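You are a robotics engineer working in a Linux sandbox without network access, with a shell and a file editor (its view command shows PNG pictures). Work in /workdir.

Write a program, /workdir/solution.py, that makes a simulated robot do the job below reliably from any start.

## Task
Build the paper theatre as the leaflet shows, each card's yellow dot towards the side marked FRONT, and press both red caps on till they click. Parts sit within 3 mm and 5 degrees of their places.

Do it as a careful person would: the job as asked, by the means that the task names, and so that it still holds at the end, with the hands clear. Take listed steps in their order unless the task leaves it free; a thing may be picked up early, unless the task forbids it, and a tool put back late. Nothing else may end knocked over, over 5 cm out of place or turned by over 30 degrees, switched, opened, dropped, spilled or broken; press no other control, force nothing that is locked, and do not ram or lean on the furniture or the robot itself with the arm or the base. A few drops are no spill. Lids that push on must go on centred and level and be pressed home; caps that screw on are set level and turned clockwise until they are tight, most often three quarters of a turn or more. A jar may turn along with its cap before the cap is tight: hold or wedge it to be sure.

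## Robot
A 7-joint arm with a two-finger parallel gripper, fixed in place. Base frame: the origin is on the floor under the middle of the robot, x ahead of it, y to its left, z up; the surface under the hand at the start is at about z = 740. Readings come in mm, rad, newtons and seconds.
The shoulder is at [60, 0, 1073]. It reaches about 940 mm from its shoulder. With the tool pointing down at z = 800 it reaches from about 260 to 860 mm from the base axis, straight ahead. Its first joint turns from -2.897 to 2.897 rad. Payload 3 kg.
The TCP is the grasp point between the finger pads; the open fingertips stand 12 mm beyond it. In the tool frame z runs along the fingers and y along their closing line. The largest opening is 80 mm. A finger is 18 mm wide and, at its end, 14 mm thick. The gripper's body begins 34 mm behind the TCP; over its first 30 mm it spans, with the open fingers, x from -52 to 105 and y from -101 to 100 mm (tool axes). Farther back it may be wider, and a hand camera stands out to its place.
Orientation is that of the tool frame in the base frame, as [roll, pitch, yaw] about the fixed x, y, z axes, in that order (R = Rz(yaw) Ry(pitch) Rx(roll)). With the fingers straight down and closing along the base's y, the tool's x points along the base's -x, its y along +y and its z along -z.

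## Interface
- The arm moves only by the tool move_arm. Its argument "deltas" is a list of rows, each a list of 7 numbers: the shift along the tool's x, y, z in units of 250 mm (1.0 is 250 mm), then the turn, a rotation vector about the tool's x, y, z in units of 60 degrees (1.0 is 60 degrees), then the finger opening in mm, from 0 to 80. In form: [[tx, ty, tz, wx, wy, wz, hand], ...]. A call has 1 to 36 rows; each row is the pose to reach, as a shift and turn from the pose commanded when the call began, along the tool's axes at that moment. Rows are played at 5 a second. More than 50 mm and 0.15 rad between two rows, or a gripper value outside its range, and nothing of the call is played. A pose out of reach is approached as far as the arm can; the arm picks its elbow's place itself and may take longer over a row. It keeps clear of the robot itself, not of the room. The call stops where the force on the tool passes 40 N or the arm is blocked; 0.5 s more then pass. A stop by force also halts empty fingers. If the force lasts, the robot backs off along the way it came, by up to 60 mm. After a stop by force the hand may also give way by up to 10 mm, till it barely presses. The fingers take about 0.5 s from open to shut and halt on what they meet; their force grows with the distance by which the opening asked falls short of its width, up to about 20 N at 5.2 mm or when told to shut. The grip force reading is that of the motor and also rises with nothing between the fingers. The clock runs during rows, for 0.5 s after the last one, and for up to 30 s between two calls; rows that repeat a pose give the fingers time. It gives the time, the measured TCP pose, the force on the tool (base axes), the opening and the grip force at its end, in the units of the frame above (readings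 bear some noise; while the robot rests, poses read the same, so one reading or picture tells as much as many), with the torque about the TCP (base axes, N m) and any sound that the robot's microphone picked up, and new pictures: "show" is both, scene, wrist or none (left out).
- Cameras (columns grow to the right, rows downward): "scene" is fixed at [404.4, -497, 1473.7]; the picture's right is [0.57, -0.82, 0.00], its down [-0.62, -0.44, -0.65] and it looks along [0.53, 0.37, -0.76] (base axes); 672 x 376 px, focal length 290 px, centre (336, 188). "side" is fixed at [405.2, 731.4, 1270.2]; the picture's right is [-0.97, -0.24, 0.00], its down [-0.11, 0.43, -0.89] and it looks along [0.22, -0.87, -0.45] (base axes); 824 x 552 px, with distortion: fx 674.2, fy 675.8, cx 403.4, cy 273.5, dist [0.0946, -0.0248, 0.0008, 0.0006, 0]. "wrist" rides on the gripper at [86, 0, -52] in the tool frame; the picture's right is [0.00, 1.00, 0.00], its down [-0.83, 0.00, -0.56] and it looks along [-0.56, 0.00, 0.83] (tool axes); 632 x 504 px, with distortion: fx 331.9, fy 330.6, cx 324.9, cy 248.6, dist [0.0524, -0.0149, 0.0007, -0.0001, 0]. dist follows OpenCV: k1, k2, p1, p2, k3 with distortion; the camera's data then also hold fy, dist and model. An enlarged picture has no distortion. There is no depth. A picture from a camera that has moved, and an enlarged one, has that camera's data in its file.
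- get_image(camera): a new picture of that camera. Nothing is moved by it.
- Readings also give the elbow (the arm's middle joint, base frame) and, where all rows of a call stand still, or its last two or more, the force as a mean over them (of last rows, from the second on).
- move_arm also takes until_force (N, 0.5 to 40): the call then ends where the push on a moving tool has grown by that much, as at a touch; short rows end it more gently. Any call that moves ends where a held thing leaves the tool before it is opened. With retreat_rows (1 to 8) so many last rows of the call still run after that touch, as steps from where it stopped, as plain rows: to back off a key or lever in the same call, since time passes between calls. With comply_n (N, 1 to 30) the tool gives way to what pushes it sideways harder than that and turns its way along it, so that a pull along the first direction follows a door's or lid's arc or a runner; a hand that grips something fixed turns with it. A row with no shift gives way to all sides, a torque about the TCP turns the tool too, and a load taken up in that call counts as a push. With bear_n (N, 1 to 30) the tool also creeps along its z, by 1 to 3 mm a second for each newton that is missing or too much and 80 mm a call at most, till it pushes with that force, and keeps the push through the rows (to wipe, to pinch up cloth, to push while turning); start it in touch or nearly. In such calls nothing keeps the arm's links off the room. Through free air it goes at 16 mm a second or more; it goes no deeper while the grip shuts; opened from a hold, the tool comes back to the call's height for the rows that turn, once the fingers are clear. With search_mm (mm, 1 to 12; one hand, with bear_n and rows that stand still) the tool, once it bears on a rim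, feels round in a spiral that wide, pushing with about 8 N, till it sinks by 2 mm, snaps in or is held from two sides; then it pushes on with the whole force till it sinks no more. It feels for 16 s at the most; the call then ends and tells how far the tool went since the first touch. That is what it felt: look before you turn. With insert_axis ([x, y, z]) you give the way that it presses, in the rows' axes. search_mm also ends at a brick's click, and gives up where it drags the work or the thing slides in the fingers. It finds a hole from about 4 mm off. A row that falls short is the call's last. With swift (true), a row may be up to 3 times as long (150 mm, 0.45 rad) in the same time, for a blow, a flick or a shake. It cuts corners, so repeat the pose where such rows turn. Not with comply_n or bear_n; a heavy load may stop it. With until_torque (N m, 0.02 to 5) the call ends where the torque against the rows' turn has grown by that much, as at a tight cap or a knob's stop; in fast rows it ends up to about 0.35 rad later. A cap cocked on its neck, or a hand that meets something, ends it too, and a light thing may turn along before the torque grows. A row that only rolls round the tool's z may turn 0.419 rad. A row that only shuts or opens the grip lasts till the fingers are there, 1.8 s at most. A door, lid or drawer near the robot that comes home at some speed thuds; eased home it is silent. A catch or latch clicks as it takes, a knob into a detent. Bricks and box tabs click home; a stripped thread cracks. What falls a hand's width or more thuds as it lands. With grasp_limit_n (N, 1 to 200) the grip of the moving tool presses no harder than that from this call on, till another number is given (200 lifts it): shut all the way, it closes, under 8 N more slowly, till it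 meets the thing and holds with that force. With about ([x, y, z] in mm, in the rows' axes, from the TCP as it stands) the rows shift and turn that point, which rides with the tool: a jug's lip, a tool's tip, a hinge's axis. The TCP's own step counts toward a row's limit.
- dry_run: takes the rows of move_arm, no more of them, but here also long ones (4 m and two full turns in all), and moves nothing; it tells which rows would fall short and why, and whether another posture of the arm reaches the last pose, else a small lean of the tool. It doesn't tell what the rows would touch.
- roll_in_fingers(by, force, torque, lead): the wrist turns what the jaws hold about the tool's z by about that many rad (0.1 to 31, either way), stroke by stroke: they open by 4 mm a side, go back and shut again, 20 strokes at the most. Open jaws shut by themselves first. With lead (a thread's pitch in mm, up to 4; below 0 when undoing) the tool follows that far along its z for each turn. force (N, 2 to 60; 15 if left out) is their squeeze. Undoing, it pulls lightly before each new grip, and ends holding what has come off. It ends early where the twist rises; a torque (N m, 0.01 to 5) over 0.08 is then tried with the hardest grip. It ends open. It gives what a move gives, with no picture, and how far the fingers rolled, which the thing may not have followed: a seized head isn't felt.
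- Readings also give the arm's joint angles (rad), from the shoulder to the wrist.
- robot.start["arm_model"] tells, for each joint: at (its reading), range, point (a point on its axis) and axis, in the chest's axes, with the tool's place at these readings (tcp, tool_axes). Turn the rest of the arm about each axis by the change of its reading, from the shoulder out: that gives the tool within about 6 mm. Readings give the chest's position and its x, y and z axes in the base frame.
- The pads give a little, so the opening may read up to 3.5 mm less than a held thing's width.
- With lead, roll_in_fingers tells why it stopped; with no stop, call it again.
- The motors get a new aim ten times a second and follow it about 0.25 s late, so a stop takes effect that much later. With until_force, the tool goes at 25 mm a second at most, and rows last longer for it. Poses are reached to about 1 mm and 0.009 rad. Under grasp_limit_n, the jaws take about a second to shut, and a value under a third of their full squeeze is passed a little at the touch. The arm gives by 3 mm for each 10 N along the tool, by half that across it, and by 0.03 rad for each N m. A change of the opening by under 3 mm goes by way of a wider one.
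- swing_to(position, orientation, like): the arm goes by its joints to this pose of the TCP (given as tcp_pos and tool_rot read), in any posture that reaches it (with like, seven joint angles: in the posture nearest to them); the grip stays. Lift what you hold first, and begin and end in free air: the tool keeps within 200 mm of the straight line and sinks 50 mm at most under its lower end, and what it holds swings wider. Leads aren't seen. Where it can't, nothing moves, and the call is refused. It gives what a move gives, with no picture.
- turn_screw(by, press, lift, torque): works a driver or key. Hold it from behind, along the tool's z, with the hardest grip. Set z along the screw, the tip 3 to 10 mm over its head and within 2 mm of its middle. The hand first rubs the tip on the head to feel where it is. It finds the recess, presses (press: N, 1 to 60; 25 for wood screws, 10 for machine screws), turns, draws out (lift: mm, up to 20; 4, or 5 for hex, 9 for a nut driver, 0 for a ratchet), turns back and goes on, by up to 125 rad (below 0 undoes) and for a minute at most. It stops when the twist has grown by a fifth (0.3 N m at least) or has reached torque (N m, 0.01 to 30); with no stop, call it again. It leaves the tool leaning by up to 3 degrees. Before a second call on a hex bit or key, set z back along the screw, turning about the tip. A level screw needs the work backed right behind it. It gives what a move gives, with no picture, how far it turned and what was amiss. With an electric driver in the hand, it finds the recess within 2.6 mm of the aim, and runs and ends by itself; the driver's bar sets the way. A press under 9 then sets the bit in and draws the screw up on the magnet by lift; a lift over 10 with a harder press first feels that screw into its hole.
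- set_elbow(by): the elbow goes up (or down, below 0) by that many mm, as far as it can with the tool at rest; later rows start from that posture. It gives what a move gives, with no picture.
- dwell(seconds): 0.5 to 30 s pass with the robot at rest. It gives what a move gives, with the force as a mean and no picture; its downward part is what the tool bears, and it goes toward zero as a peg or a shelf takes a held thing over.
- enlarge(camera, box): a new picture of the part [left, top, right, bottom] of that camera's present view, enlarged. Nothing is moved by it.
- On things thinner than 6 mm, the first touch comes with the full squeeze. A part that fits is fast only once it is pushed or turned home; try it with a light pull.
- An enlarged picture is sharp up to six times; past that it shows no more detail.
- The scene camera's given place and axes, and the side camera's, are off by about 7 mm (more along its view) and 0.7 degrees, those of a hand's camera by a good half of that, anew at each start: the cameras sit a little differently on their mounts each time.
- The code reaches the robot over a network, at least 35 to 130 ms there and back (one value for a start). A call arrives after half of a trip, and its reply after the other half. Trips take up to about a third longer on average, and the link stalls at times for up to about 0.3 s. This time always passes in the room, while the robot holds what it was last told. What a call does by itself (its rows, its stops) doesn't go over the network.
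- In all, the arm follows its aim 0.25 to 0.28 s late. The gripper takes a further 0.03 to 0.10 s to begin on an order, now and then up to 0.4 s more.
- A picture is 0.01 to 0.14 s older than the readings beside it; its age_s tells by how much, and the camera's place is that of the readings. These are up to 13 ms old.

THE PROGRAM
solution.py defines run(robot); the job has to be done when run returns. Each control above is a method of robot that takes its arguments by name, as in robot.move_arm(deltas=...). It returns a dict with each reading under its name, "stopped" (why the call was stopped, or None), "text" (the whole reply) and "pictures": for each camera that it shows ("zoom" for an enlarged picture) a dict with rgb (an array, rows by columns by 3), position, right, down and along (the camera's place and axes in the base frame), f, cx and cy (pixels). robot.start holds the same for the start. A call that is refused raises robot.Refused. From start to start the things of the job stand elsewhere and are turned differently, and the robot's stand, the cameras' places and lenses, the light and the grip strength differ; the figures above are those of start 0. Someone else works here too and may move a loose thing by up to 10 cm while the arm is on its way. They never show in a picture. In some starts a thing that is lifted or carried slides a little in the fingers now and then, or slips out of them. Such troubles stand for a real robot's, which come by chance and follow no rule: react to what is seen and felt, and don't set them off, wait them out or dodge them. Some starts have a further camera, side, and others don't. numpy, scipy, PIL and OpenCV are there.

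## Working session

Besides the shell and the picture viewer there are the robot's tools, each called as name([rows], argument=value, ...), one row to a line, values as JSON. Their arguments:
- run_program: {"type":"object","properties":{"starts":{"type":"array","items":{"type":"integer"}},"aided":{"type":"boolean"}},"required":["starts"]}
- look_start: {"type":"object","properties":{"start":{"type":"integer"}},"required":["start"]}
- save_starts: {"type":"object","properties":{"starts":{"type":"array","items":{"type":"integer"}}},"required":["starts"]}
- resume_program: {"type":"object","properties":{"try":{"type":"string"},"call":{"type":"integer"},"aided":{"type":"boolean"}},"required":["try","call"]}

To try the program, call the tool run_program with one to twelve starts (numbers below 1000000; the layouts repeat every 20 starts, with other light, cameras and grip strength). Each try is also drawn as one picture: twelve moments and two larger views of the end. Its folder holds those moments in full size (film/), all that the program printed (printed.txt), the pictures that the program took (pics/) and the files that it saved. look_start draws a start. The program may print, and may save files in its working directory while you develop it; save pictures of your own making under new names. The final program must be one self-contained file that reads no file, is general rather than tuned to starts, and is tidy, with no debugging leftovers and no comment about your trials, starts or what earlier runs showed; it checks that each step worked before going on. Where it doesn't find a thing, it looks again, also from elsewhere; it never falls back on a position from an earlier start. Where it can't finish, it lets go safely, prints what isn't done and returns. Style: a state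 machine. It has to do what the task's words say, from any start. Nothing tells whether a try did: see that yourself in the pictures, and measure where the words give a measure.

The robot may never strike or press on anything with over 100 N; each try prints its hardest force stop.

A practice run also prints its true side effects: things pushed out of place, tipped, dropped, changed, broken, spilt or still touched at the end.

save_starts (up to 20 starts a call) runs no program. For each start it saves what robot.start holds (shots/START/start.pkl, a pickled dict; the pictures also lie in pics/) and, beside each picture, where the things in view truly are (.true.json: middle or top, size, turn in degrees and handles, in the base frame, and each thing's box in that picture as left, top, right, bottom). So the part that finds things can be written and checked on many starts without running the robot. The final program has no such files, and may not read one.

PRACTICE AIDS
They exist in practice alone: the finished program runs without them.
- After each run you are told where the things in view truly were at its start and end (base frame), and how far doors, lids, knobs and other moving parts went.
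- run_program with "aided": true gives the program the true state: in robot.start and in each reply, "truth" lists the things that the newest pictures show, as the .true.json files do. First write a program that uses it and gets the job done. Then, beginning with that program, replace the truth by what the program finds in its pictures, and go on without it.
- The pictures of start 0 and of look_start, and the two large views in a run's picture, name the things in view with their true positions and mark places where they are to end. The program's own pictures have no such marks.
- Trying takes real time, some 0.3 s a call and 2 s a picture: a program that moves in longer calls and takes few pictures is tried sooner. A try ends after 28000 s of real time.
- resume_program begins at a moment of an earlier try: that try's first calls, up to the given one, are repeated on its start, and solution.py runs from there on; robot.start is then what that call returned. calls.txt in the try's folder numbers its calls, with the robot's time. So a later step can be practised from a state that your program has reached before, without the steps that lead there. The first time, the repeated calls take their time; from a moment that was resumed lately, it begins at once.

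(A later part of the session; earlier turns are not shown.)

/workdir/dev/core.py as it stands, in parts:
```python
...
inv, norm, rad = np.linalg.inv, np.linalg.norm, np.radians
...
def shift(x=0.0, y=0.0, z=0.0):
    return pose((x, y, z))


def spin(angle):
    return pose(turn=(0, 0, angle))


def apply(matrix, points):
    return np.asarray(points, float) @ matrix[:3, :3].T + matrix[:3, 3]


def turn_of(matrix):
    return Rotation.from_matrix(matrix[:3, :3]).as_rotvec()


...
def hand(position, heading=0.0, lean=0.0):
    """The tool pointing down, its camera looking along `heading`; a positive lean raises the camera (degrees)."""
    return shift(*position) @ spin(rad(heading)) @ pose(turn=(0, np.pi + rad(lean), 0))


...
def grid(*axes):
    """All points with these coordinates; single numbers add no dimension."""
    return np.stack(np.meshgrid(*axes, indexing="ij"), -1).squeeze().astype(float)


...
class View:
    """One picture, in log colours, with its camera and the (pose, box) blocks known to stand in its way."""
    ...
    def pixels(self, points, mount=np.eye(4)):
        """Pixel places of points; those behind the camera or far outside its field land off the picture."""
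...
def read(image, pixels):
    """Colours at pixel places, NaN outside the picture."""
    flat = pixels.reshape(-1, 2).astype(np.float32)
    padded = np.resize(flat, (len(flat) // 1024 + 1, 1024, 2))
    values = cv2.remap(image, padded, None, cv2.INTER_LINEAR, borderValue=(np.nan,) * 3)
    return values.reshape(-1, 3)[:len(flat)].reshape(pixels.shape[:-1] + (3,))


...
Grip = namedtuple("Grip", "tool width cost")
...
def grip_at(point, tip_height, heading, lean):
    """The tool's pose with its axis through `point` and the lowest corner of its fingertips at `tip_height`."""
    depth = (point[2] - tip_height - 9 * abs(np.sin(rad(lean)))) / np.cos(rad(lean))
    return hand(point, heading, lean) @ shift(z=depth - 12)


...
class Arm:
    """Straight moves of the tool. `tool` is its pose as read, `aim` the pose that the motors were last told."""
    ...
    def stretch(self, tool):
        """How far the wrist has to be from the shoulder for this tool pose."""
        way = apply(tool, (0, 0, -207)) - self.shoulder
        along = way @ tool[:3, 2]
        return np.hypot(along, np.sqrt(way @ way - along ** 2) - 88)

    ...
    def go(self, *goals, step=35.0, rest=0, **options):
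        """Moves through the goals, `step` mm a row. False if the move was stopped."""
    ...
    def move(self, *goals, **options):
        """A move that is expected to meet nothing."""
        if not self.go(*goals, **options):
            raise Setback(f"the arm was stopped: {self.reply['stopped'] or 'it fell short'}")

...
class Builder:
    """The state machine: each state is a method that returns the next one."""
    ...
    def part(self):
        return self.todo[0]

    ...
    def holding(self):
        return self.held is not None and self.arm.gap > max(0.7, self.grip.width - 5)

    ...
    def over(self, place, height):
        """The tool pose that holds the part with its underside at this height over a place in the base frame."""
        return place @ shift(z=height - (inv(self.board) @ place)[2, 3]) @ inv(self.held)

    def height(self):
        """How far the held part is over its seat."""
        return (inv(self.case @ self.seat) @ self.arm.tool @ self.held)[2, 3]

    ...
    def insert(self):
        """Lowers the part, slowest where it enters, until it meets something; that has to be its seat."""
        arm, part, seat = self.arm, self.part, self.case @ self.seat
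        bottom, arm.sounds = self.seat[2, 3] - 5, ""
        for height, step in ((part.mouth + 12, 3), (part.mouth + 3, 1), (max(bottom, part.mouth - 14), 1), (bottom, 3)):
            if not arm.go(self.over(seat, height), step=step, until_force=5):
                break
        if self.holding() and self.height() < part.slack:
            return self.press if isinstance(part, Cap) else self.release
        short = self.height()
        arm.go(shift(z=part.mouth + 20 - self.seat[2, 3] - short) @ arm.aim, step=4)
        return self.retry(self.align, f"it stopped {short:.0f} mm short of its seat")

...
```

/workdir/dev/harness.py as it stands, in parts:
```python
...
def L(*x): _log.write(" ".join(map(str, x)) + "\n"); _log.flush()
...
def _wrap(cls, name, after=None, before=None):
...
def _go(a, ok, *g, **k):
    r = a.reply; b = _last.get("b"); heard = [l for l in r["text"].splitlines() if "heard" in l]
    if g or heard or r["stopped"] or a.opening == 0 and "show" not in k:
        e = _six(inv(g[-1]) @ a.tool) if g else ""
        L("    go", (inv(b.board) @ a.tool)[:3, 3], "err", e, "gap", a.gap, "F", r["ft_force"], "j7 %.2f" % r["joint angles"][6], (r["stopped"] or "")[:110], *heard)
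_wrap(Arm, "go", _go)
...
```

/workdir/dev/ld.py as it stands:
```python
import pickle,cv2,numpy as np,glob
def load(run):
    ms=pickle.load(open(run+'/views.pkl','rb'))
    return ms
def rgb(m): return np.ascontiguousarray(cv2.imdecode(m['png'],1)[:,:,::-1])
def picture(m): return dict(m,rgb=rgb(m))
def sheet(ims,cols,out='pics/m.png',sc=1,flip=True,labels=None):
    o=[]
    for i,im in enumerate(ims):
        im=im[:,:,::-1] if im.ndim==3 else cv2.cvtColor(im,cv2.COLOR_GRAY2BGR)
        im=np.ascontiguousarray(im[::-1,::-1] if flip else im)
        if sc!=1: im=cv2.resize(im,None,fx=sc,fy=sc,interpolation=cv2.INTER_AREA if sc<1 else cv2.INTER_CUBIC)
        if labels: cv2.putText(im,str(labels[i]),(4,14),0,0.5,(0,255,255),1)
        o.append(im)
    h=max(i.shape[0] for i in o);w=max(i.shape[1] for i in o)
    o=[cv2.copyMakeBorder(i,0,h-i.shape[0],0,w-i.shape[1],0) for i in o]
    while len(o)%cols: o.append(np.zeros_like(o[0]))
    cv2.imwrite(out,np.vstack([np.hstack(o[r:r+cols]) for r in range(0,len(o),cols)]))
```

View /workdir/runs/020_start14/film.png

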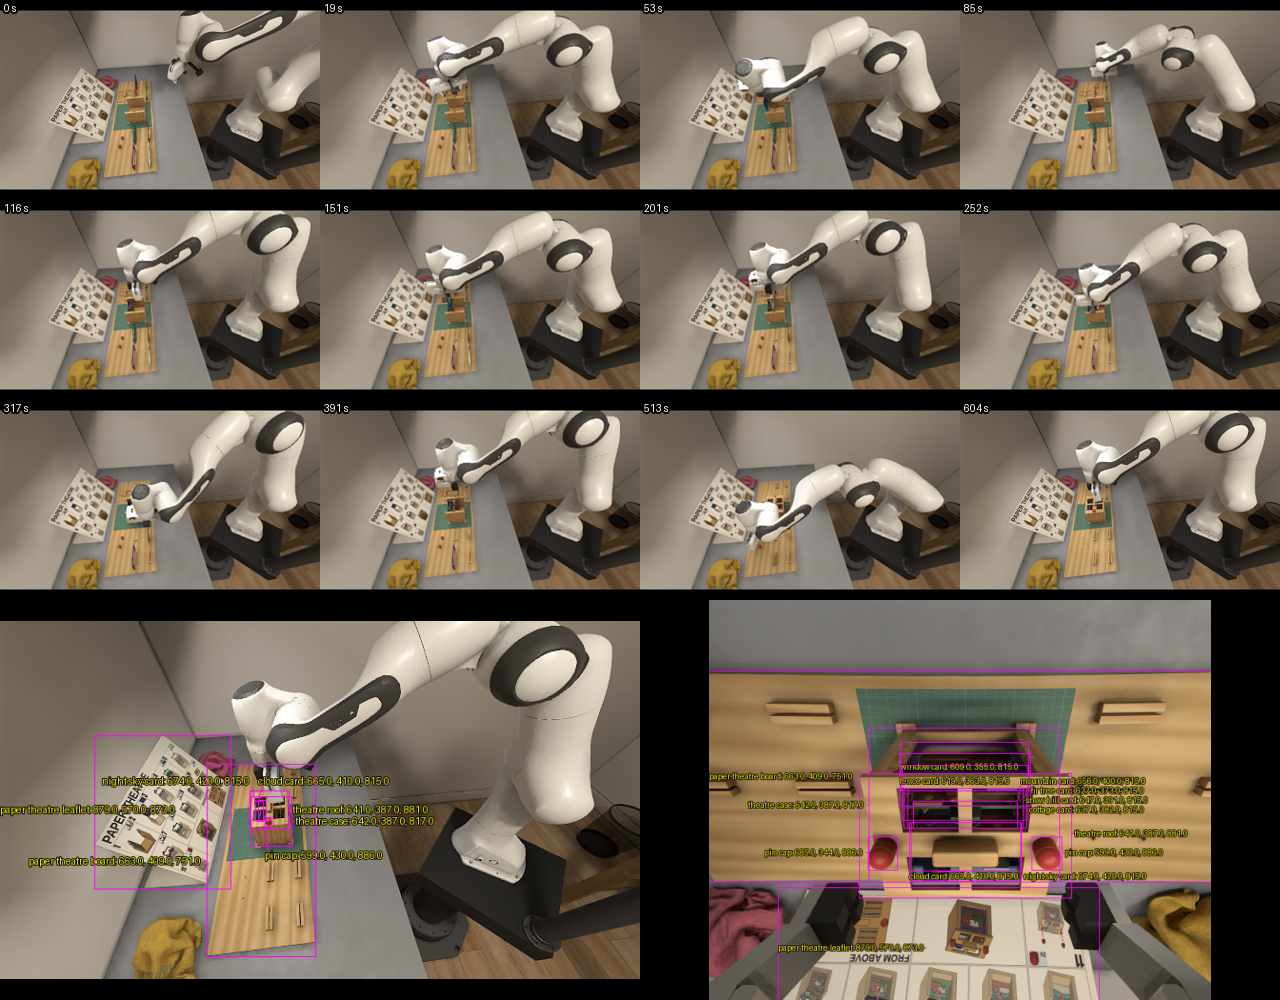

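```bash
cd /workdir; cat >> dev/harness.py <<'E'

# ---- call counting, state dumps, resume
class _Counted:
    def __init__(s, robot): s.__dict__.update(r=robot, n=0)
    def __getattr__(s, k):
        a = getattr(s.r, k)
        if k in ("start", "Refused"): return a
        def f(**kw):
            s.__dict__["n"] += 1
            return a(**kw)
        return f
def _dump(b, name):
    d = {k: v for k, v in b.__dict__.items() if k not in ("robot", "arm", "todo", "done", "grip")}
    d["grip"] = b.grip and tuple(b.grip); d["ndone"] = len(b.done)
    arm = {k: v for k, v in b.arm.__dict__.items() if k in ("aim", "doubt", "opening", "sounds")}
    L("   call", b.robot.n)
    with open("states.pks", "ab") as f: _pk.dump((b.robot.n, name, d, arm), f)
for _s in "find_board search pick carry align insert press release check give_up".split():
    _wrap(Builder, _s, before=lambda b, *a, _s=_s: _dump(b, _s))
RESUME = None
def restore(robot):
    st = _pk.loads(RESUME); robot = _Counted(robot); robot.__dict__["n"] = st[0]
    start = robot.start
    if "wrist" not in start.get("pictures", {}):
        start["pictures"] = robot.r.get_image(camera="wrist")["pictures"]; robot.__dict__["n"] += 1
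    b = Builder(robot); d = dict(st[2]); n = d.pop("ndone"); d["grip"] = d["grip"] and Grip(*d["grip"])
    b.__dict__.update(d); b.done, b.todo = b.todo[:n], b.todo[n:]; b.arm.__dict__.update(st[3])
    _last.update(b=b, state=st[1])
    return b, st[1]
def run(robot):
    if RESUME is None: return Builder(_Counted(robot)).run()
    b, name = restore(robot)
    if "experiment" in globals(): return experiment(b)
    first = Builder.find_board
    def once(self):
        Builder.find_board = first
        return getattr(self, name)
    Builder.find_board = once
    b.run()
E
cat > dev/mk.py <<'E'
"""mk.py [final] | mk.py RUN CALL [experiment.py]"""
import sys,pickle
s=open('/workdir/dev/core.py').read()
a=sys.argv[1:]
if a!=['final']: s+=open('/workdir/dev/harness.py').read()
if len(a)>=2:
    f=open(f'/workdir/runs/{a[0]}/states.pks','rb'); got=None
    while True:
        try: st=pickle.load(f)
        except EOFError: break
        if st[0]==int(a[1]) and (got is None or len(a)>3 and st[1]==a[3]): got=st
    print(got[:2]); s+='\nRESUME = %r\n'%pickle.dumps(got)
    if len(a)>2 and a[2]!='-': s+=open(a[2]).read()
compile(s,'solution.py','exec'); open('/workdir/solution.py','w').write(s); print(len(s.splitlines()),'lines')
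E
cat > dev/vw.py <<'E'
import pickle,sys; sys.path.insert(0,'/workdir/dev')
from ld import *
def views(run):
    f=open(f'/workdir/runs/{run}/views.pks','rb'); o=[]
    while True:
        try: o.append(pickle.load(f))
        except EOFError: return o
E
python - <<'E'
import sys; sys.path.insert(0,'/workdir/dev')
from vw import *
v=views('020_start14')
for i in (1,2,3,34): print(i,v[i]['tag'],v[i]['part'])
sheet([rgb(v[2])[100:400,150:500],rgb(v[34])[100:400,150:500]],2,sc=2)
E
```

```text
1 calibrate night sky card
2 calibrate night sky card
3 calibrate night sky card
34 align fence card
```

View /workdir/pics/m.png

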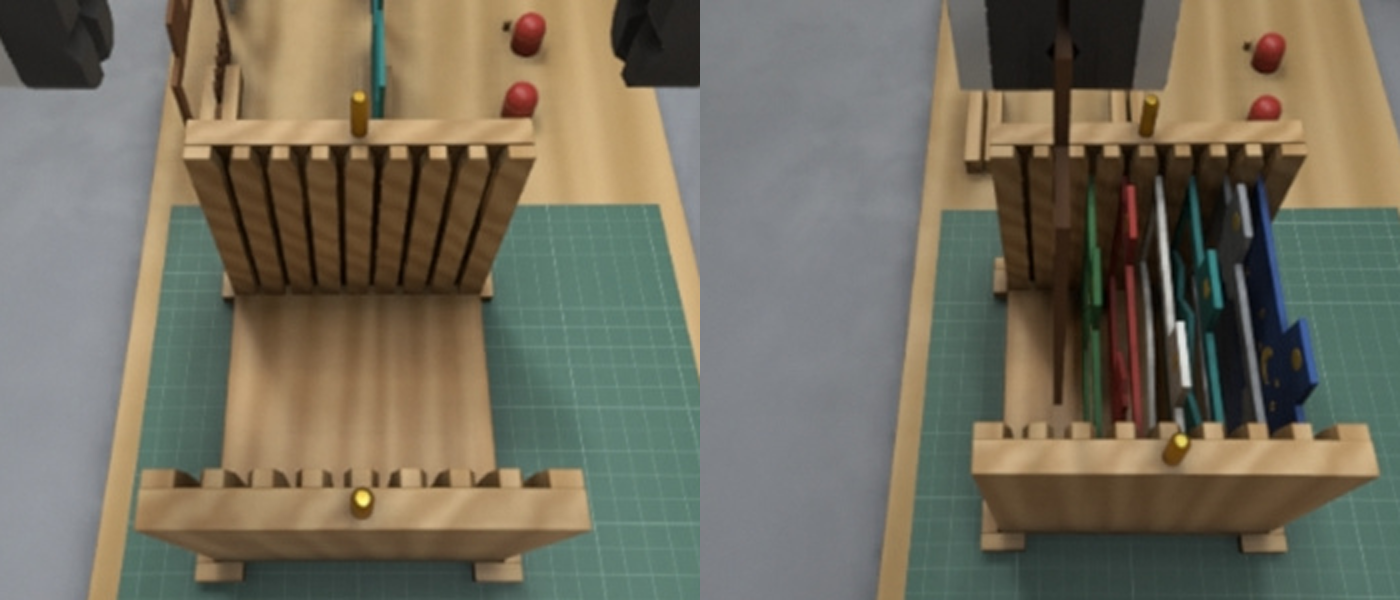

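```bash
cd /workdir; python - <<'E'
s=open('dev/core.py').read()
old=s[s.index("        for height, step in ((part.mouth + 12, 3)"):s.index("        if self.holding() and self.height() < part.slack:")]
new='''        for height, step in ((part.mouth + 12, 3), (part.mouth + 3, 1), (max(bottom, part.mouth - 14), 1), (bottom, 3)):
            options = {"comply_n": 1.5} if step == 3 and height == bottom else {}
            if not arm.go(self.over(seat, height), step=step, until_force=5, **options):
                break
'''
s=s.replace(old,new)
open('dev/core.py','w').write(s)
h=open('dev/harness.py').read()
h=h.replace('(r["stopped"] or "")[:110], *heard)','(r["stopped"] or "")[:60], *heard)\n        if "comply_n" in k or "search_mm" in k: L("        TEXT", r["text"].split("time_s")[0][:600].replace("\\n", " | "))')
open('dev/harness.py','w').write(h)
E
python dev/mk.py
```

```text
1067 lines
```

run_program(starts=[14], aided=true)

```text
start 14: the program ran to its end; ended at 430 s after 192 calls; force stops 0; side effects: none; picture: runs/021_start14/film.png
truly, at the start (base frame, mm): window card middle [436.0, 605.0, 801.0], turned -45.0 degrees; fence card middle [472.0, 451.0, 801.0], turned -45.0 degrees; fir tree card middle [706.0, 218.0, 801.0], turned -45.0 degrees; cottage card middle [766.0, 278.0, 801.0], turned -45.0 degrees; snow hill card middle [377.0, 547.0, 801.0], turned -45.0 degrees; mountain card middle [532.0, 511.0, 801.0], turned -45.0 degrees; cloud card middle [801.0, 122.0, 801.0], turned -45.0 degrees; night sky card middle [861.0, 182.0, 801.0], turned -45.0 degrees; theatre roof middle [856.0, 318.0, 761.0], turned -45.0 degrees; pin cap middle [556.0, 614.0, 759.0], turned 171.0 degrees; pin cap middle [585.0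, 571.0, 759.0], turned 135.0 degrees; theatre case middle [642.0, 387.0, 817.0], turned -45.0 degrees; paper theatre board middle [663.0, 409.0, 751.0], turned -45.0 degrees
truly, at the end (base frame, mm): window card middle [610.0, 355.0, 815.0], turned -45.0 degrees; fence card middle [619.0, 365.0, 815.0], turned -45.0 degrees; fir tree card middle [629.0, 373.0, 815.0], turned -45.0 degrees; cottage card middle [638.0, 383.0, 815.0], turned -45.0 degrees; snow hill card middle [647.0, 392.0, 815.0], turned -45.0 degrees; mountain card middle [656.0, 401.0, 815.0], turned -45.0 degrees; cloud card middle [665.0, 411.0, 815.0], turned -45.0 degrees; night sky card middle [674.0, 420.0, 815.0], turned -45.0 degrees; theatre roof middle [912.0, 238.0, 761.0], turned -45.0 degrees; pin cap middle [557.0, 614.0, 759.0], turned 171.0 degrees; pin cap middle [585.0, 571.0, 759.0], turned 135.0 degrees; theatre case middle [642.0, 388.0, 817.0], turned -45.0 degrees; paper theatre board middle [663.0, 409.0, 751.0], turned -45.0 degrees; paper theatre leaflet middle [879.0, 570.0, 873.0], turned -47.0 degrees; pink long-sleeved baby top middle [1081.0, 315.0, 766.0], its own corners (two of the hem, then the upper outer ends) [[1063.0, 238.0, 744.0], [1015.0, 291.0, 742.0], [1038.0, 343.0, 774.0], [1058.0, 352.0, 756.0]], the middle of its top edge [1060.0, 361.0, 751.0], 17% lying open
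roof: it is not where it was seen
roof: there is no way to grip it
roof: there is no way to grip it
not done: roof, left cap, right cap
```

```bash
cd /workdir; grep -B1 -A2 "TEXT" runs/021_start14/log.txt | cut -c1-250 | head -24; awk '/== search roof/,/== give_up/' runs/021_start14/log.txt | cut -c1-200 | head -40; python - <<'E'
import sys; sys.path.insert(0,'/workdir/dev')
from vw import *
v=views('021_start14')
v=[m for m in v if m['part']=='roof']
sheet([rgb(m) for m in v[:4]],2,sc=1)
E
```

```text
    go [ 46.2 -24.1 119.8] err [ 2.4 -0.7 -5.   0.  -0.1 -0.1] gap 1.8 F [0.5, 0.5, -0.2] j7 -1.33 stopped in row 33: the force on the tool changed by as much 
        TEXT 
      HEIGHT 0.5
   call 29
--
    go [ 32.9  27.3 116.3] err [ 0.6  0.4 -5.6  0.2 -0.1  0.3] gap 1.9 F [0.3, -0.4, -0.3] j7 1.32 stopped in row 33: the force on the tool changed by as much 
        TEXT 
      HEIGHT 0.6
   call 49
--
    go [ 20.1  -1.2 116.1] err [-0.7  0.6 -5.4 -0.1 -0.1  0.1] gap 1.7 F [0.3, 0.1, 0.7] j7 1.32 stopped in row 33: the force on the tool changed by as much 
        TEXT 
      HEIGHT 0.4
   call 71
--
    go [  7.5 -27.  116.1] err [ 0.3 -0.9 -5.1 -0.1 -0.2 -0. ] gap 1.8 F [-0.7, 0.6, 1.0] j7 -1.64 stopped in row 33: the force on the tool changed by as much 
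        TEXT 
      HEIGHT 0.2
   call 93
--
    go [ -6.1  26.8 117. ] err [ 1.   0.4 -5.7  0.1 -0.2  0.1] gap 2.1 F [0.5, -0.9, -0.8] j7 1.23 stopped in row 33: the force on the tool changed by as much 
        TEXT 
      HEIGHT 0.9
   call 113
== search roof t 401.2 cpu 8
    go [  14.1 -182.5  218. ] err [ 1.1 -2.8  1.9 -0.2 -0.1  0.2] gap 79.9 F [-0.3, -0.8, -0.6] j7 -0.38 
   #41 board [-0.1  0.3  0.1  0.1  0.   0. ] support 0.72
      case [-0.2 -0.   0.3] support 0.57
      shape support 0.68
      confirm [ 101.6 -200.4    0.6    0.    -0.1   -0. ] truth [ 0.3 -0.6 -0.4] tilt 0
      find [ 101.6 -200.4    0.6    0.    -0.1   -0. ] truth [ 0.3 -0.6 -0.4] tilt 0
   call 183
== pick roof t 404.4 cpu 9
  plan [ 101.6 -200.4    0.6    0.    -0.1   -0. ] (180, 28, 180)
    go [  98.2 -200.6   66.3] err [-1.2  0.2  1.8  0.  -0.1 -0.1] gap 69.8 F [0.1, 0.7, 1.1] j7 -3.45 
   #42 board [ 0.   1.1 -1.7  0.   0.  -0.1] support 0.97
      case [ 0. -0. -0.] support 0.00
      shape support 0.05
      confirm None 
  !! RETRY roof it is not where it was seen
   call 186
== search roof t 415.9 cpu 9
    go [  16.  -180.3  218.5] err [-0.8 -0.5  1.4  0.  -0.   0.2] gap 79.9 F [0.0, -0.1, 0.6] j7 -0.46 
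   #43 board [ 0.  -1.2  1.5 -0.1  0.   0.1] support 0.70
      case [-0.1 -0.   0.2] support 0.61
      shape support 0.80
      confirm [  84.7 -296.8    0.4   -0.1   -0.2   -0.3] truth [ 0.  -0.3 -0.1] tilt 0
      find [  84.7 -296.8    0.4   -0.1   -0.2   -0.3] truth [ 0.  -0.3 -0.1] tilt 0
   call 189
== pick roof t 424.4 cpu 10
  plan [  84.7 -296.8    0.4   -0.1   -0.2   -0.3] None
  !! RETRY roof there is no way to grip it
   call 189
== search roof t 424.4 cpu 10
    go [  15.7 -179.6  219.2] err [-0.5  0.1  0.6 -0.  -0.   0.3] gap 79.9 F [-0.2, -0.1, 0.9] j7 -0.46 
   #44 board [ 0.  -0.2  0.1  0.   0.  -0. ] support 0.69
      case [-0.1 -0.   0.2] support 0.58
      shape support 0.76
      confirm [  84.7 -296.7    0.4   -0.1   -0.2   -0.3] truth [ 0.  -0.1 -0.1] tilt 0
      find [  84.7 -296.7    0.4   -0.1   -0.2   -0.3] truth [ 0.  -0.1 -0.1] tilt 0
   call 191
== pick roof t 427.7 cpu 12
  plan [  84.7 -296.7    0.4   -0.1   -0.2   -0.3] None
  !! RETRY roof there is no way to grip it
```

View /workdir/pics/m.png

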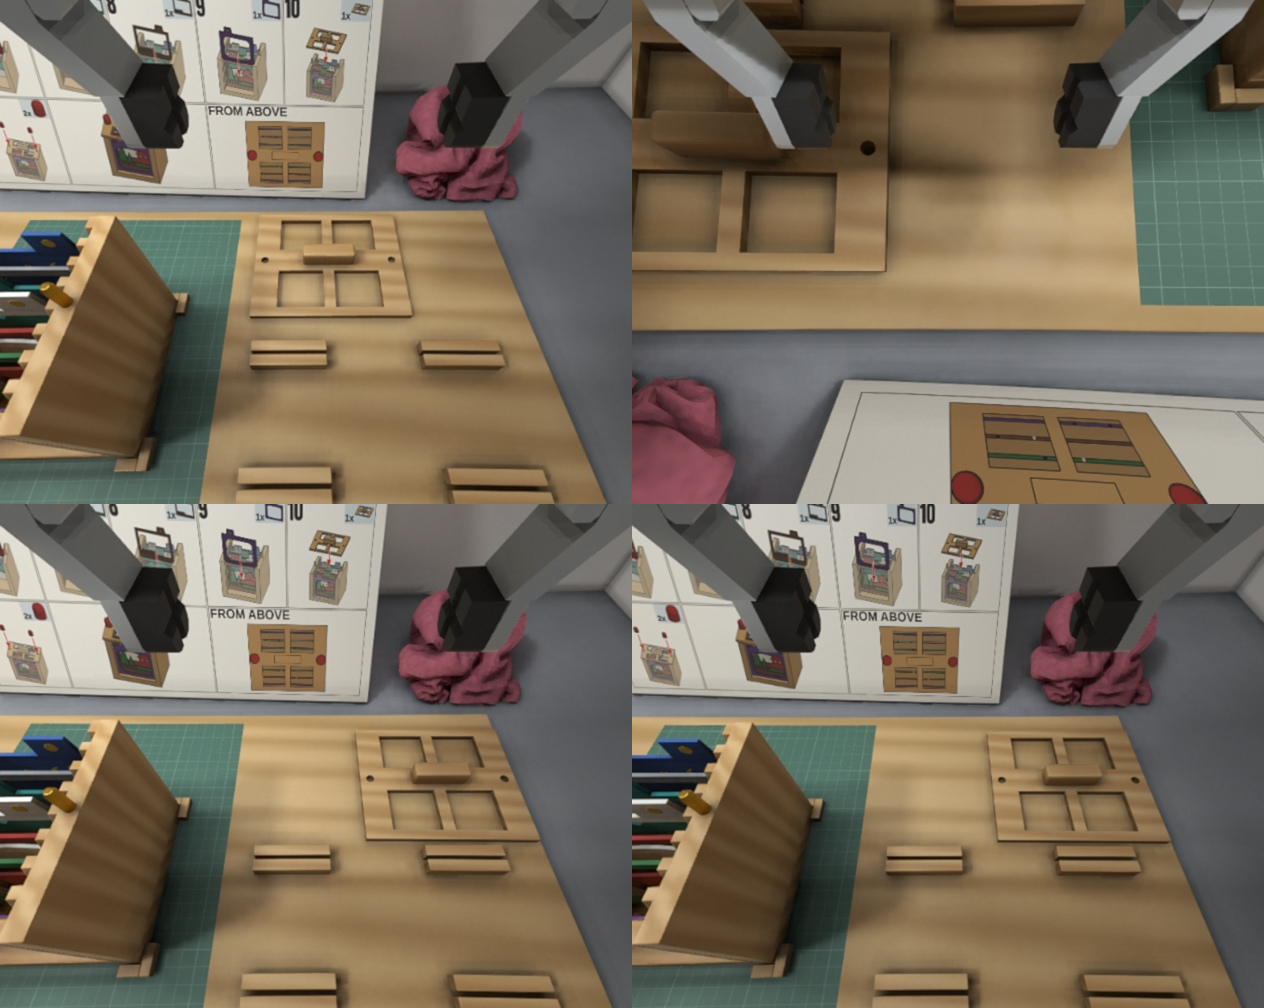

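```bash
cd /workdir; cat > dev/lay.py <<'E'
import sys; sys.path.insert(0,'/workdir/dev')
from core import *
import pickle,json,glob
H={'night':(10,-300),'cottage':(10,-165),'mountain':(10,165),'window':(6.7,300),'cloud':(-75,-300),'fir':(-75,-165),'fence':(-75,165),'snow':(-75,300)}
class R: pass
def layout(n):
    r=R(); r.start=pickle.load(open(f'/workdir/shots/{n}/start.pkl','rb'))
    ts={}
    for f in glob.glob(f'/workdir/shots/{n}/**/*.true.json',recursive=True):
        j=json.load(open(f)); 
        for t in (j if isinstance(j,list) else j['things']): ts.setdefault(t['name'],{})[tuple(t['centre'])]=t
    t=[list(v.values())[0] for k,v in ts.items() if k.split()[0] in H and 'window' not in k][0]; B=shift(*t['centre'][:2],749)@spin(rad(t['yaw']+90))@shift(*-np.array(H[t['name'].split()[0]]))
    if np.cos(np.arctan2(B[1,0],B[0,0])-np.arctan2(B[1,3],B[0,3]))<0: B=B@spin(np.pi)
    return r,B,ts
if __name__=='__main__':
  for n in range(20):
    r,B,ts=layout(n); a=Arm(r)
    f=lambda k:[apply(inv(B),c)[:2].round().astype(int).tolist() for kk,v in ts.items() if k in kk for c in v]
    print(n,B[:2,3].round(),round(np.degrees(np.arctan2(B[1,0],B[0,0]))),a.shoulder.round(),'roof',f('roof'),'caps',f('pin cap'),'leaflet',f('leaflet'))
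  r,B,ts=layout(14); a=Arm(r)
  for l in range(24,64,4): print(l,[round(a.stretch(B@shift(85,-297)@grip_at((0,0,17),8,h,l))) for h in (180,150)])
E
python dev/lay.py
cat > dev/x_hand.py <<'E'

def experiment(b):
    a=b.arm; r=b.robot
    for l in range(28,48,4):
        t=b.board@shift(85,-297)@grip_at((0,0,17),8,180,l)
        m=inv(a.aim)@t
        rep=r.dry_run(deltas=[[*(m[:3,3]/250).tolist(),*(turn_of(m)/rad(60)).tolist(),80]])
        print(l,round(a.stretch(t)),rep["text"][:300])
    cam=np.array(r.get_image(camera="scene")["pictures"]["scene"]["position"])
    print(cam)
    for i,h in enumerate((0,45,90,135,180)):
        a.move(hand((520,-100,1150),h-30))
        p=r.get_image(camera="scene")["pictures"]["scene"]; v=View(p); c=v.pixels(apply(a.tool,(0,0,-60)))
        z=r.enlarge(camera="scene",box=[int(c[0]-80),int(c[1]-70),int(c[0]+80),int(c[1]+70)])["pictures"]["zoom"]
        _pk.dump((z,a.tool),open(f"z{i}.pkl","wb"))
E
python dev/mk.py 021_start14 183 dev/x_hand.py
```

```text
0 [628. -30.] 0 [  60.    0. 1073.] roof [[102, -200]] caps [[90, 235], [90, 170]] leaflet []
1 [628. -80.] 0 [  60.   -0. 1073.] roof [[102, -200]] caps [[90, 235], [107, 158]] leaflet []
2 [572. 387.] 45 [  60.   -0. 1073.] roof [[102, -200]] caps [[90, 235], [83, 178]] leaflet []
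3 [501. 458.] 45 [  60.   -0. 1073.] roof [[102, -200]] caps [[90, 235], [102, 190]] leaflet []
4 [ 628. -130.] 0 [  60.    0. 1073.] roof [[86, -282]] caps [[90, 235], [90, 170]] leaflet []
5 [ 628. -130.] 0 [  60.    0. 1073.] roof [[102, -200]] caps [[104, 233], [90, 170]] leaflet []
6 [ 628. -180.] 0 [  60.    0. 1073.] roof [[93, -170]] caps [[90, 235], [90, 170]] leaflet []
7 [536. 422.] 45 [  60.   -0. 1073.] roof [[103, -200]] caps [[90, 236], [71, 191]] leaflet []
8 [536. 422.] 45 [  60.    0. 1073.] roof [[103, -200]] caps [[90, 236], [90, 171]] leaflet []
9 [536. 422.] 45 [  60.    0. 1073.] roof [[103, -200]] caps [[90, 236], [90, 171]] leaflet []
10 [628. -30.] 0 [  60.   -0. 1073.] roof [[102, -200]] caps [[90, 235], [95, 184]] leaflet []
11 [628. -80.] 0 [  60.    0. 1073.] roof [[102, -200]] caps [[84, 246], [90, 170]] leaflet []
12 [501. 458.] 45 [  60.    0. 1073.] roof [[102, -200]] caps [[91, 215], [90, 170]] leaflet []
13 [628.  20.] 0 [  60.    0. 1073.] roof [[102, -200]] caps [[81, 248], [90, 170]] leaflet []
14 [642. 387.] 45 [  60.    0. 1073.] roof [[102, -201]] caps [[100, 221], [90, 170]] leaflet []
15 [628. -80.] 0 [  60.    0. 1073.] roof [[102, -200]] caps [[104, 222], [90, 170]] leaflet []
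16 [ 628. -130.] 0 [  60.   -0. 1073.] roof [[102, -200]] caps [[90, 235], [104, 195]] leaflet []
17 [501. 529.] 45 [  60.   -0. 1073.] roof [[102, -200]] caps [[90, 235], [108, 163]] leaflet []
18 [536. 493.] 45 [  60.    0. 1073.] roof [[102, -201]] caps [[71, 234], [80, 190]] leaflet []
19 [ 628. -180.] 0 [  60.    0. 1073.] roof [[102, -200]] caps [[90, 235], [90, 170]] leaflet []
24 [741, 732]
28 [733, 724]
32 [727, 717]
36 [721, 711]
40 [716, 707]
44 [712, 704]
48 [709, 703]
52 [707, 703]
56 [705, 705]
60 [704, 708]
(183, 'pick')
1084 lines
```

resume_program(try="runs/021_start14", call=183)

```text
start 14: the program crashed; ended at 408 s after 9 calls; force stops 0; side effects: none; picture: runs/022_start14/film.png
truly, at the start (base frame, mm): window card middle [436.0, 605.0, 801.0], turned -45.0 degrees; fence card middle [472.0, 451.0, 801.0], turned -45.0 degrees; fir tree card middle [706.0, 218.0, 801.0], turned -45.0 degrees; cottage card middle [766.0, 278.0, 801.0], turned -45.0 degrees; snow hill card middle [377.0, 547.0, 801.0], turned -45.0 degrees; mountain card middle [532.0, 511.0, 801.0], turned -45.0 degrees; cloud card middle [801.0, 122.0, 801.0], turned -45.0 degrees; night sky card middle [861.0, 182.0, 801.0], turned -45.0 degrees; theatre roof middle [856.0, 318.0, 761.0], turned -45.0 degrees; pin cap middle [556.0, 614.0, 759.0], turned 171.0 degrees; pin cap middle [585.0, 571.0, 759.0], turned 135.0 degrees; theatre case middle [642.0, 387.0, 817.0], turned -45.0 degrees; paper theatre board middle [663.0, 409.0, 751.0], turned -45.0 degrees
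truly, at the end (base frame, mm): window card middle [610.0, 355.0, 815.0], turned -45.0 degrees; fence card middle [619.0, 365.0, 815.0], turned -45.0 degrees; fir tree card middle [629.0, 373.0, 815.0], turned -45.0 degrees; cottage card middle [638.0, 383.0, 815.0], turned -45.0 degrees; snow hill card middle [647.0, 392.0, 815.0], turned -45.0 degrees; mountain card middle [656.0, 401.0, 815.0], turned -45.0 degrees; cloud card middle [665.0, 411.0, 815.0], turned -45.0 degrees; night sky card middle [674.0, 420.0, 815.0], turned -45.0 degrees; theatre roof middle [856.0, 318.0, 761.0], turned -45.0 degrees; pin cap middle [557.0, 614.0, 759.0], turned 171.0 degrees; pin cap middle [585.0, 571.0, 759.0], turned 135.0 degrees
28 734 would fall short: row 1 (row 1: the arm is stretched; short by 39.0 mm and 0.506 rad; no clear posture reaches the last pose from here)
32 727 would fall short: row 1 (row 1: joint 7 at its end (1 is at the shoulder); short by 20.0 mm and 0.262 rad; no clear posture reaches the last pose from here)
36 722 would fall short: row 1 (row 1: joint 7 at its end (1 is at the shoulder); short by 7.0 mm and 0.087 rad; no clear posture reaches the last pose from here)
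40 717 every row is in reach
44 713 every row is in reach
[ 223.3  646.  1473.6]
Traceback (most recent call last):
  File "solution.py", line 1061, in run
    if "experiment" in globals(): return experiment(b)
                                         ~~~~~~~~~~^^^
  File "solution.py", line 1083, in experiment
    z=r.enlarge(camera="scene",box=[int(c[0]-80),int(c[1]-70),int(c[0]+80),int(c[1]+70)])["pictures"]["zoom"]
      ~~~~~~~~~^^^^^^^^^^^^^^^^^^^^^^^^^^^^^^^^^^^^^^^^^^^^^^^^^^^^^^^^^^^^^^^^^^^^^^^^^^
  File "solution.py", line 1038, in f
    return a(**kw)
Refused: -32 is not a number from 0 to 376
```

```bash
cd /workdir
cat > dev/x_hand.py <<'E'

def experiment(b):
    a=b.arm; r=b.robot
    out=[]
    for i,h in enumerate((0,60,120,180)):
        a.move(hand((480,420,1060),h+20))
        for cam in ("scene","side"):
            if cam not in r.start["pictures"] and cam=="side":
                try: r.get_image(camera=cam)
                except r.Refused: continue
            p=r.get_image(camera=cam)["pictures"][cam]; v=View(p); c=v.pixels(apply(a.tool,(0,0,-60))); H,W=p["rgb"].shape[:2]
            s=int(v.focal[0]*170/norm(a.tool[:3,3]-v.camera[:3,3]))
            try: z=r.enlarge(camera=cam,box=[max(0,int(c[0]-s)),max(0,int(c[1]-s)),min(W,int(c[0]+s)),min(H,int(c[1]+s))])["pictures"]["zoom"]
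            except r.Refused as e: print(e); continue
            out.append((z,a.tool))
    _pk.dump(out,open("z.pkl","wb"))
E
python dev/mk.py 021_start14 183 dev/x_hand.py
```

```text
(183, 'pick')
1085 lines
```

resume_program(try="runs/021_start14", call=183)

```text
start 14: the program ran to its end; ended at 416 s after 24 calls; force stops 0; side effects: none; picture: runs/023_start14/film.png
truly, at the start (base frame, mm): window card middle [436.0, 605.0, 801.0], turned -45.0 degrees; fence card middle [472.0, 451.0, 801.0], turned -45.0 degrees; fir tree card middle [706.0, 218.0, 801.0], turned -45.0 degrees; cottage card middle [766.0, 278.0, 801.0], turned -45.0 degrees; snow hill card middle [377.0, 547.0, 801.0], turned -45.0 degrees; mountain card middle [532.0, 511.0, 801.0], turned -45.0 degrees; cloud card middle [801.0, 122.0, 801.0], turned -45.0 degrees; night sky card middle [861.0, 182.0, 801.0], turned -45.0 degrees; theatre roof middle [856.0, 318.0, 761.0], turned -45.0 degrees; pin cap middle [556.0, 614.0, 759.0], turned 171.0 degrees; pin cap middle [585.0, 571.0, 759.0], turned 135.0 degrees; theatre case middle [642.0, 387.0, 817.0], turned -45.0 degrees; paper theatre board middle [663.0, 409.0, 751.0], turned -45.0 degrees
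truly, at the end (base frame, mm): window card middle [610.0, 355.0, 815.0], turned -45.0 degrees; fence card middle [619.0, 365.0, 815.0], turned -45.0 degrees; fir tree card middle [629.0, 373.0, 815.0], turned -45.0 degrees; cottage card middle [638.0, 383.0, 815.0], turned -45.0 degrees; snow hill card middle [647.0, 392.0, 815.0], turned -45.0 degrees; mountain card middle [656.0, 401.0, 815.0], turned -45.0 degrees; cloud card middle [665.0, 411.0, 815.0], turned -45.0 degrees; night sky card middle [674.0, 420.0, 815.0], turned -45.0 degrees; theatre roof middle [856.0, 318.0, 761.0], turned -45.0 degrees; pin cap middle [557.0, 614.0, 759.0], turned 171.0 degrees; pin cap middle [585.0, 571.0, 759.0], turned 135.0 degrees; theatre case middle [642.0, 388.0, 817.0], turned -45.0 degrees; paper theatre board middle [663.0, 409.0, 751.0], turned -45.0 degrees
```

```bash
cd /workdir; python - <<'E'
import sys; sys.path.insert(0,'/workdir/dev')
from vw import *
from core import *
o=pickle.load(open('runs/023_start14/z.pkl','rb')); ims=[]
for z,t in o:
    v=View(z); im=np.ascontiguousarray(z['rgb']).copy()
    for x0,x1,y,col in ((-52,105,101,(255,0,0)),(-32,32,101,(0,160,255))):
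      for zz in (-34,):
        p=v.pixels(apply(t,[(x0,-y,zz),(x1,-y,zz),(x1,y,zz),(x0,y,zz)])); cv2.polylines(im,[p.round().astype(np.int32)],True,col,1)
    ims.append(cv2.resize(im,(400,int(400*im.shape[0]/im.shape[1]))))
print(len(ims),[z['rgb'].shape for z,t in o]); sheet(ims,4 if len(ims)>4 else 2,flip=False,sc=1 if len(ims)>4 else 1.5)
E
```

```text
8 [(376, 672, 3), (549, 824, 3), (376, 672, 3), (549, 824, 3), (376, 672, 3), (549, 824, 3), (376, 672, 3), (549, 824, 3)]
```

View /workdir/pics/m.png

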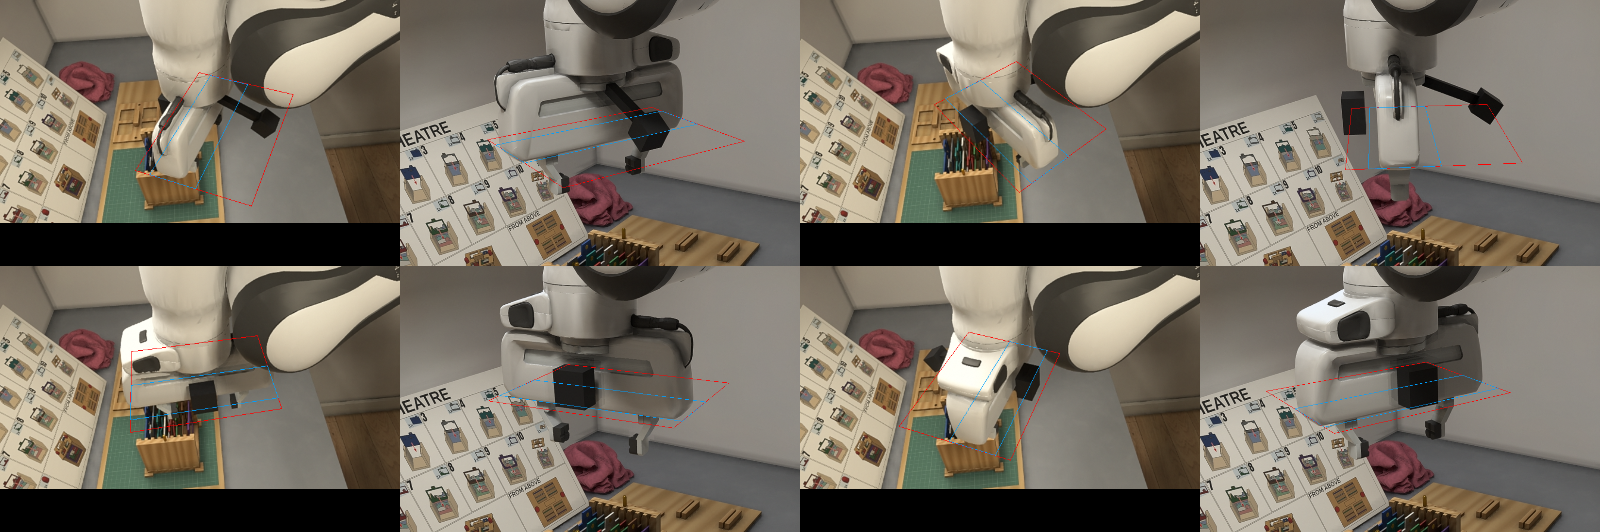

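```bash
cd /workdir; python - <<'E'
import sys; sys.path.insert(0,'/workdir/dev')
from vw import *
from core import *
o=pickle.load(open('runs/023_start14/z.pkl','rb')); ims=[]
boxes=[((-24,-102,-66),(24,102,-37)),((-32,-102,-104),(32,102,-66)),((-53,-18,-84),(-28,18,-34)),((68,-18,-74),(105,18,-34))]
for i in (3,5,1,7):
    z,t=o[i]
    v=View(z); im=np.ascontiguousarray(z['rgb']).copy()
    # align by fingers not needed; draw boxes
    for lo,hi in boxes:
        c=grid(*zip(lo,hi)).reshape(-1,3); p=v.pixels(apply(t,c))
        for a in range(8):
            for b in (1,2,4):
                if not a&b: cv2.line(im,tuple(p[a].round().astype(int).tolist()),tuple(p[a|b].round().astype(int).tolist()),(255,0,0),1)
    for s in (1,-1):
        p=v.pixels(apply(t,[(-9,s*47,12),(9,s*47,12)])); cv2.line(im,tuple(p[0].round().astype(int).tolist()),tuple(p[1].round().astype(int).tolist()),(0,255,0),2)
    ims.append(im[60:500,100:760])
sheet(ims,2,flip=False)
E
```

```text
(no output)
```

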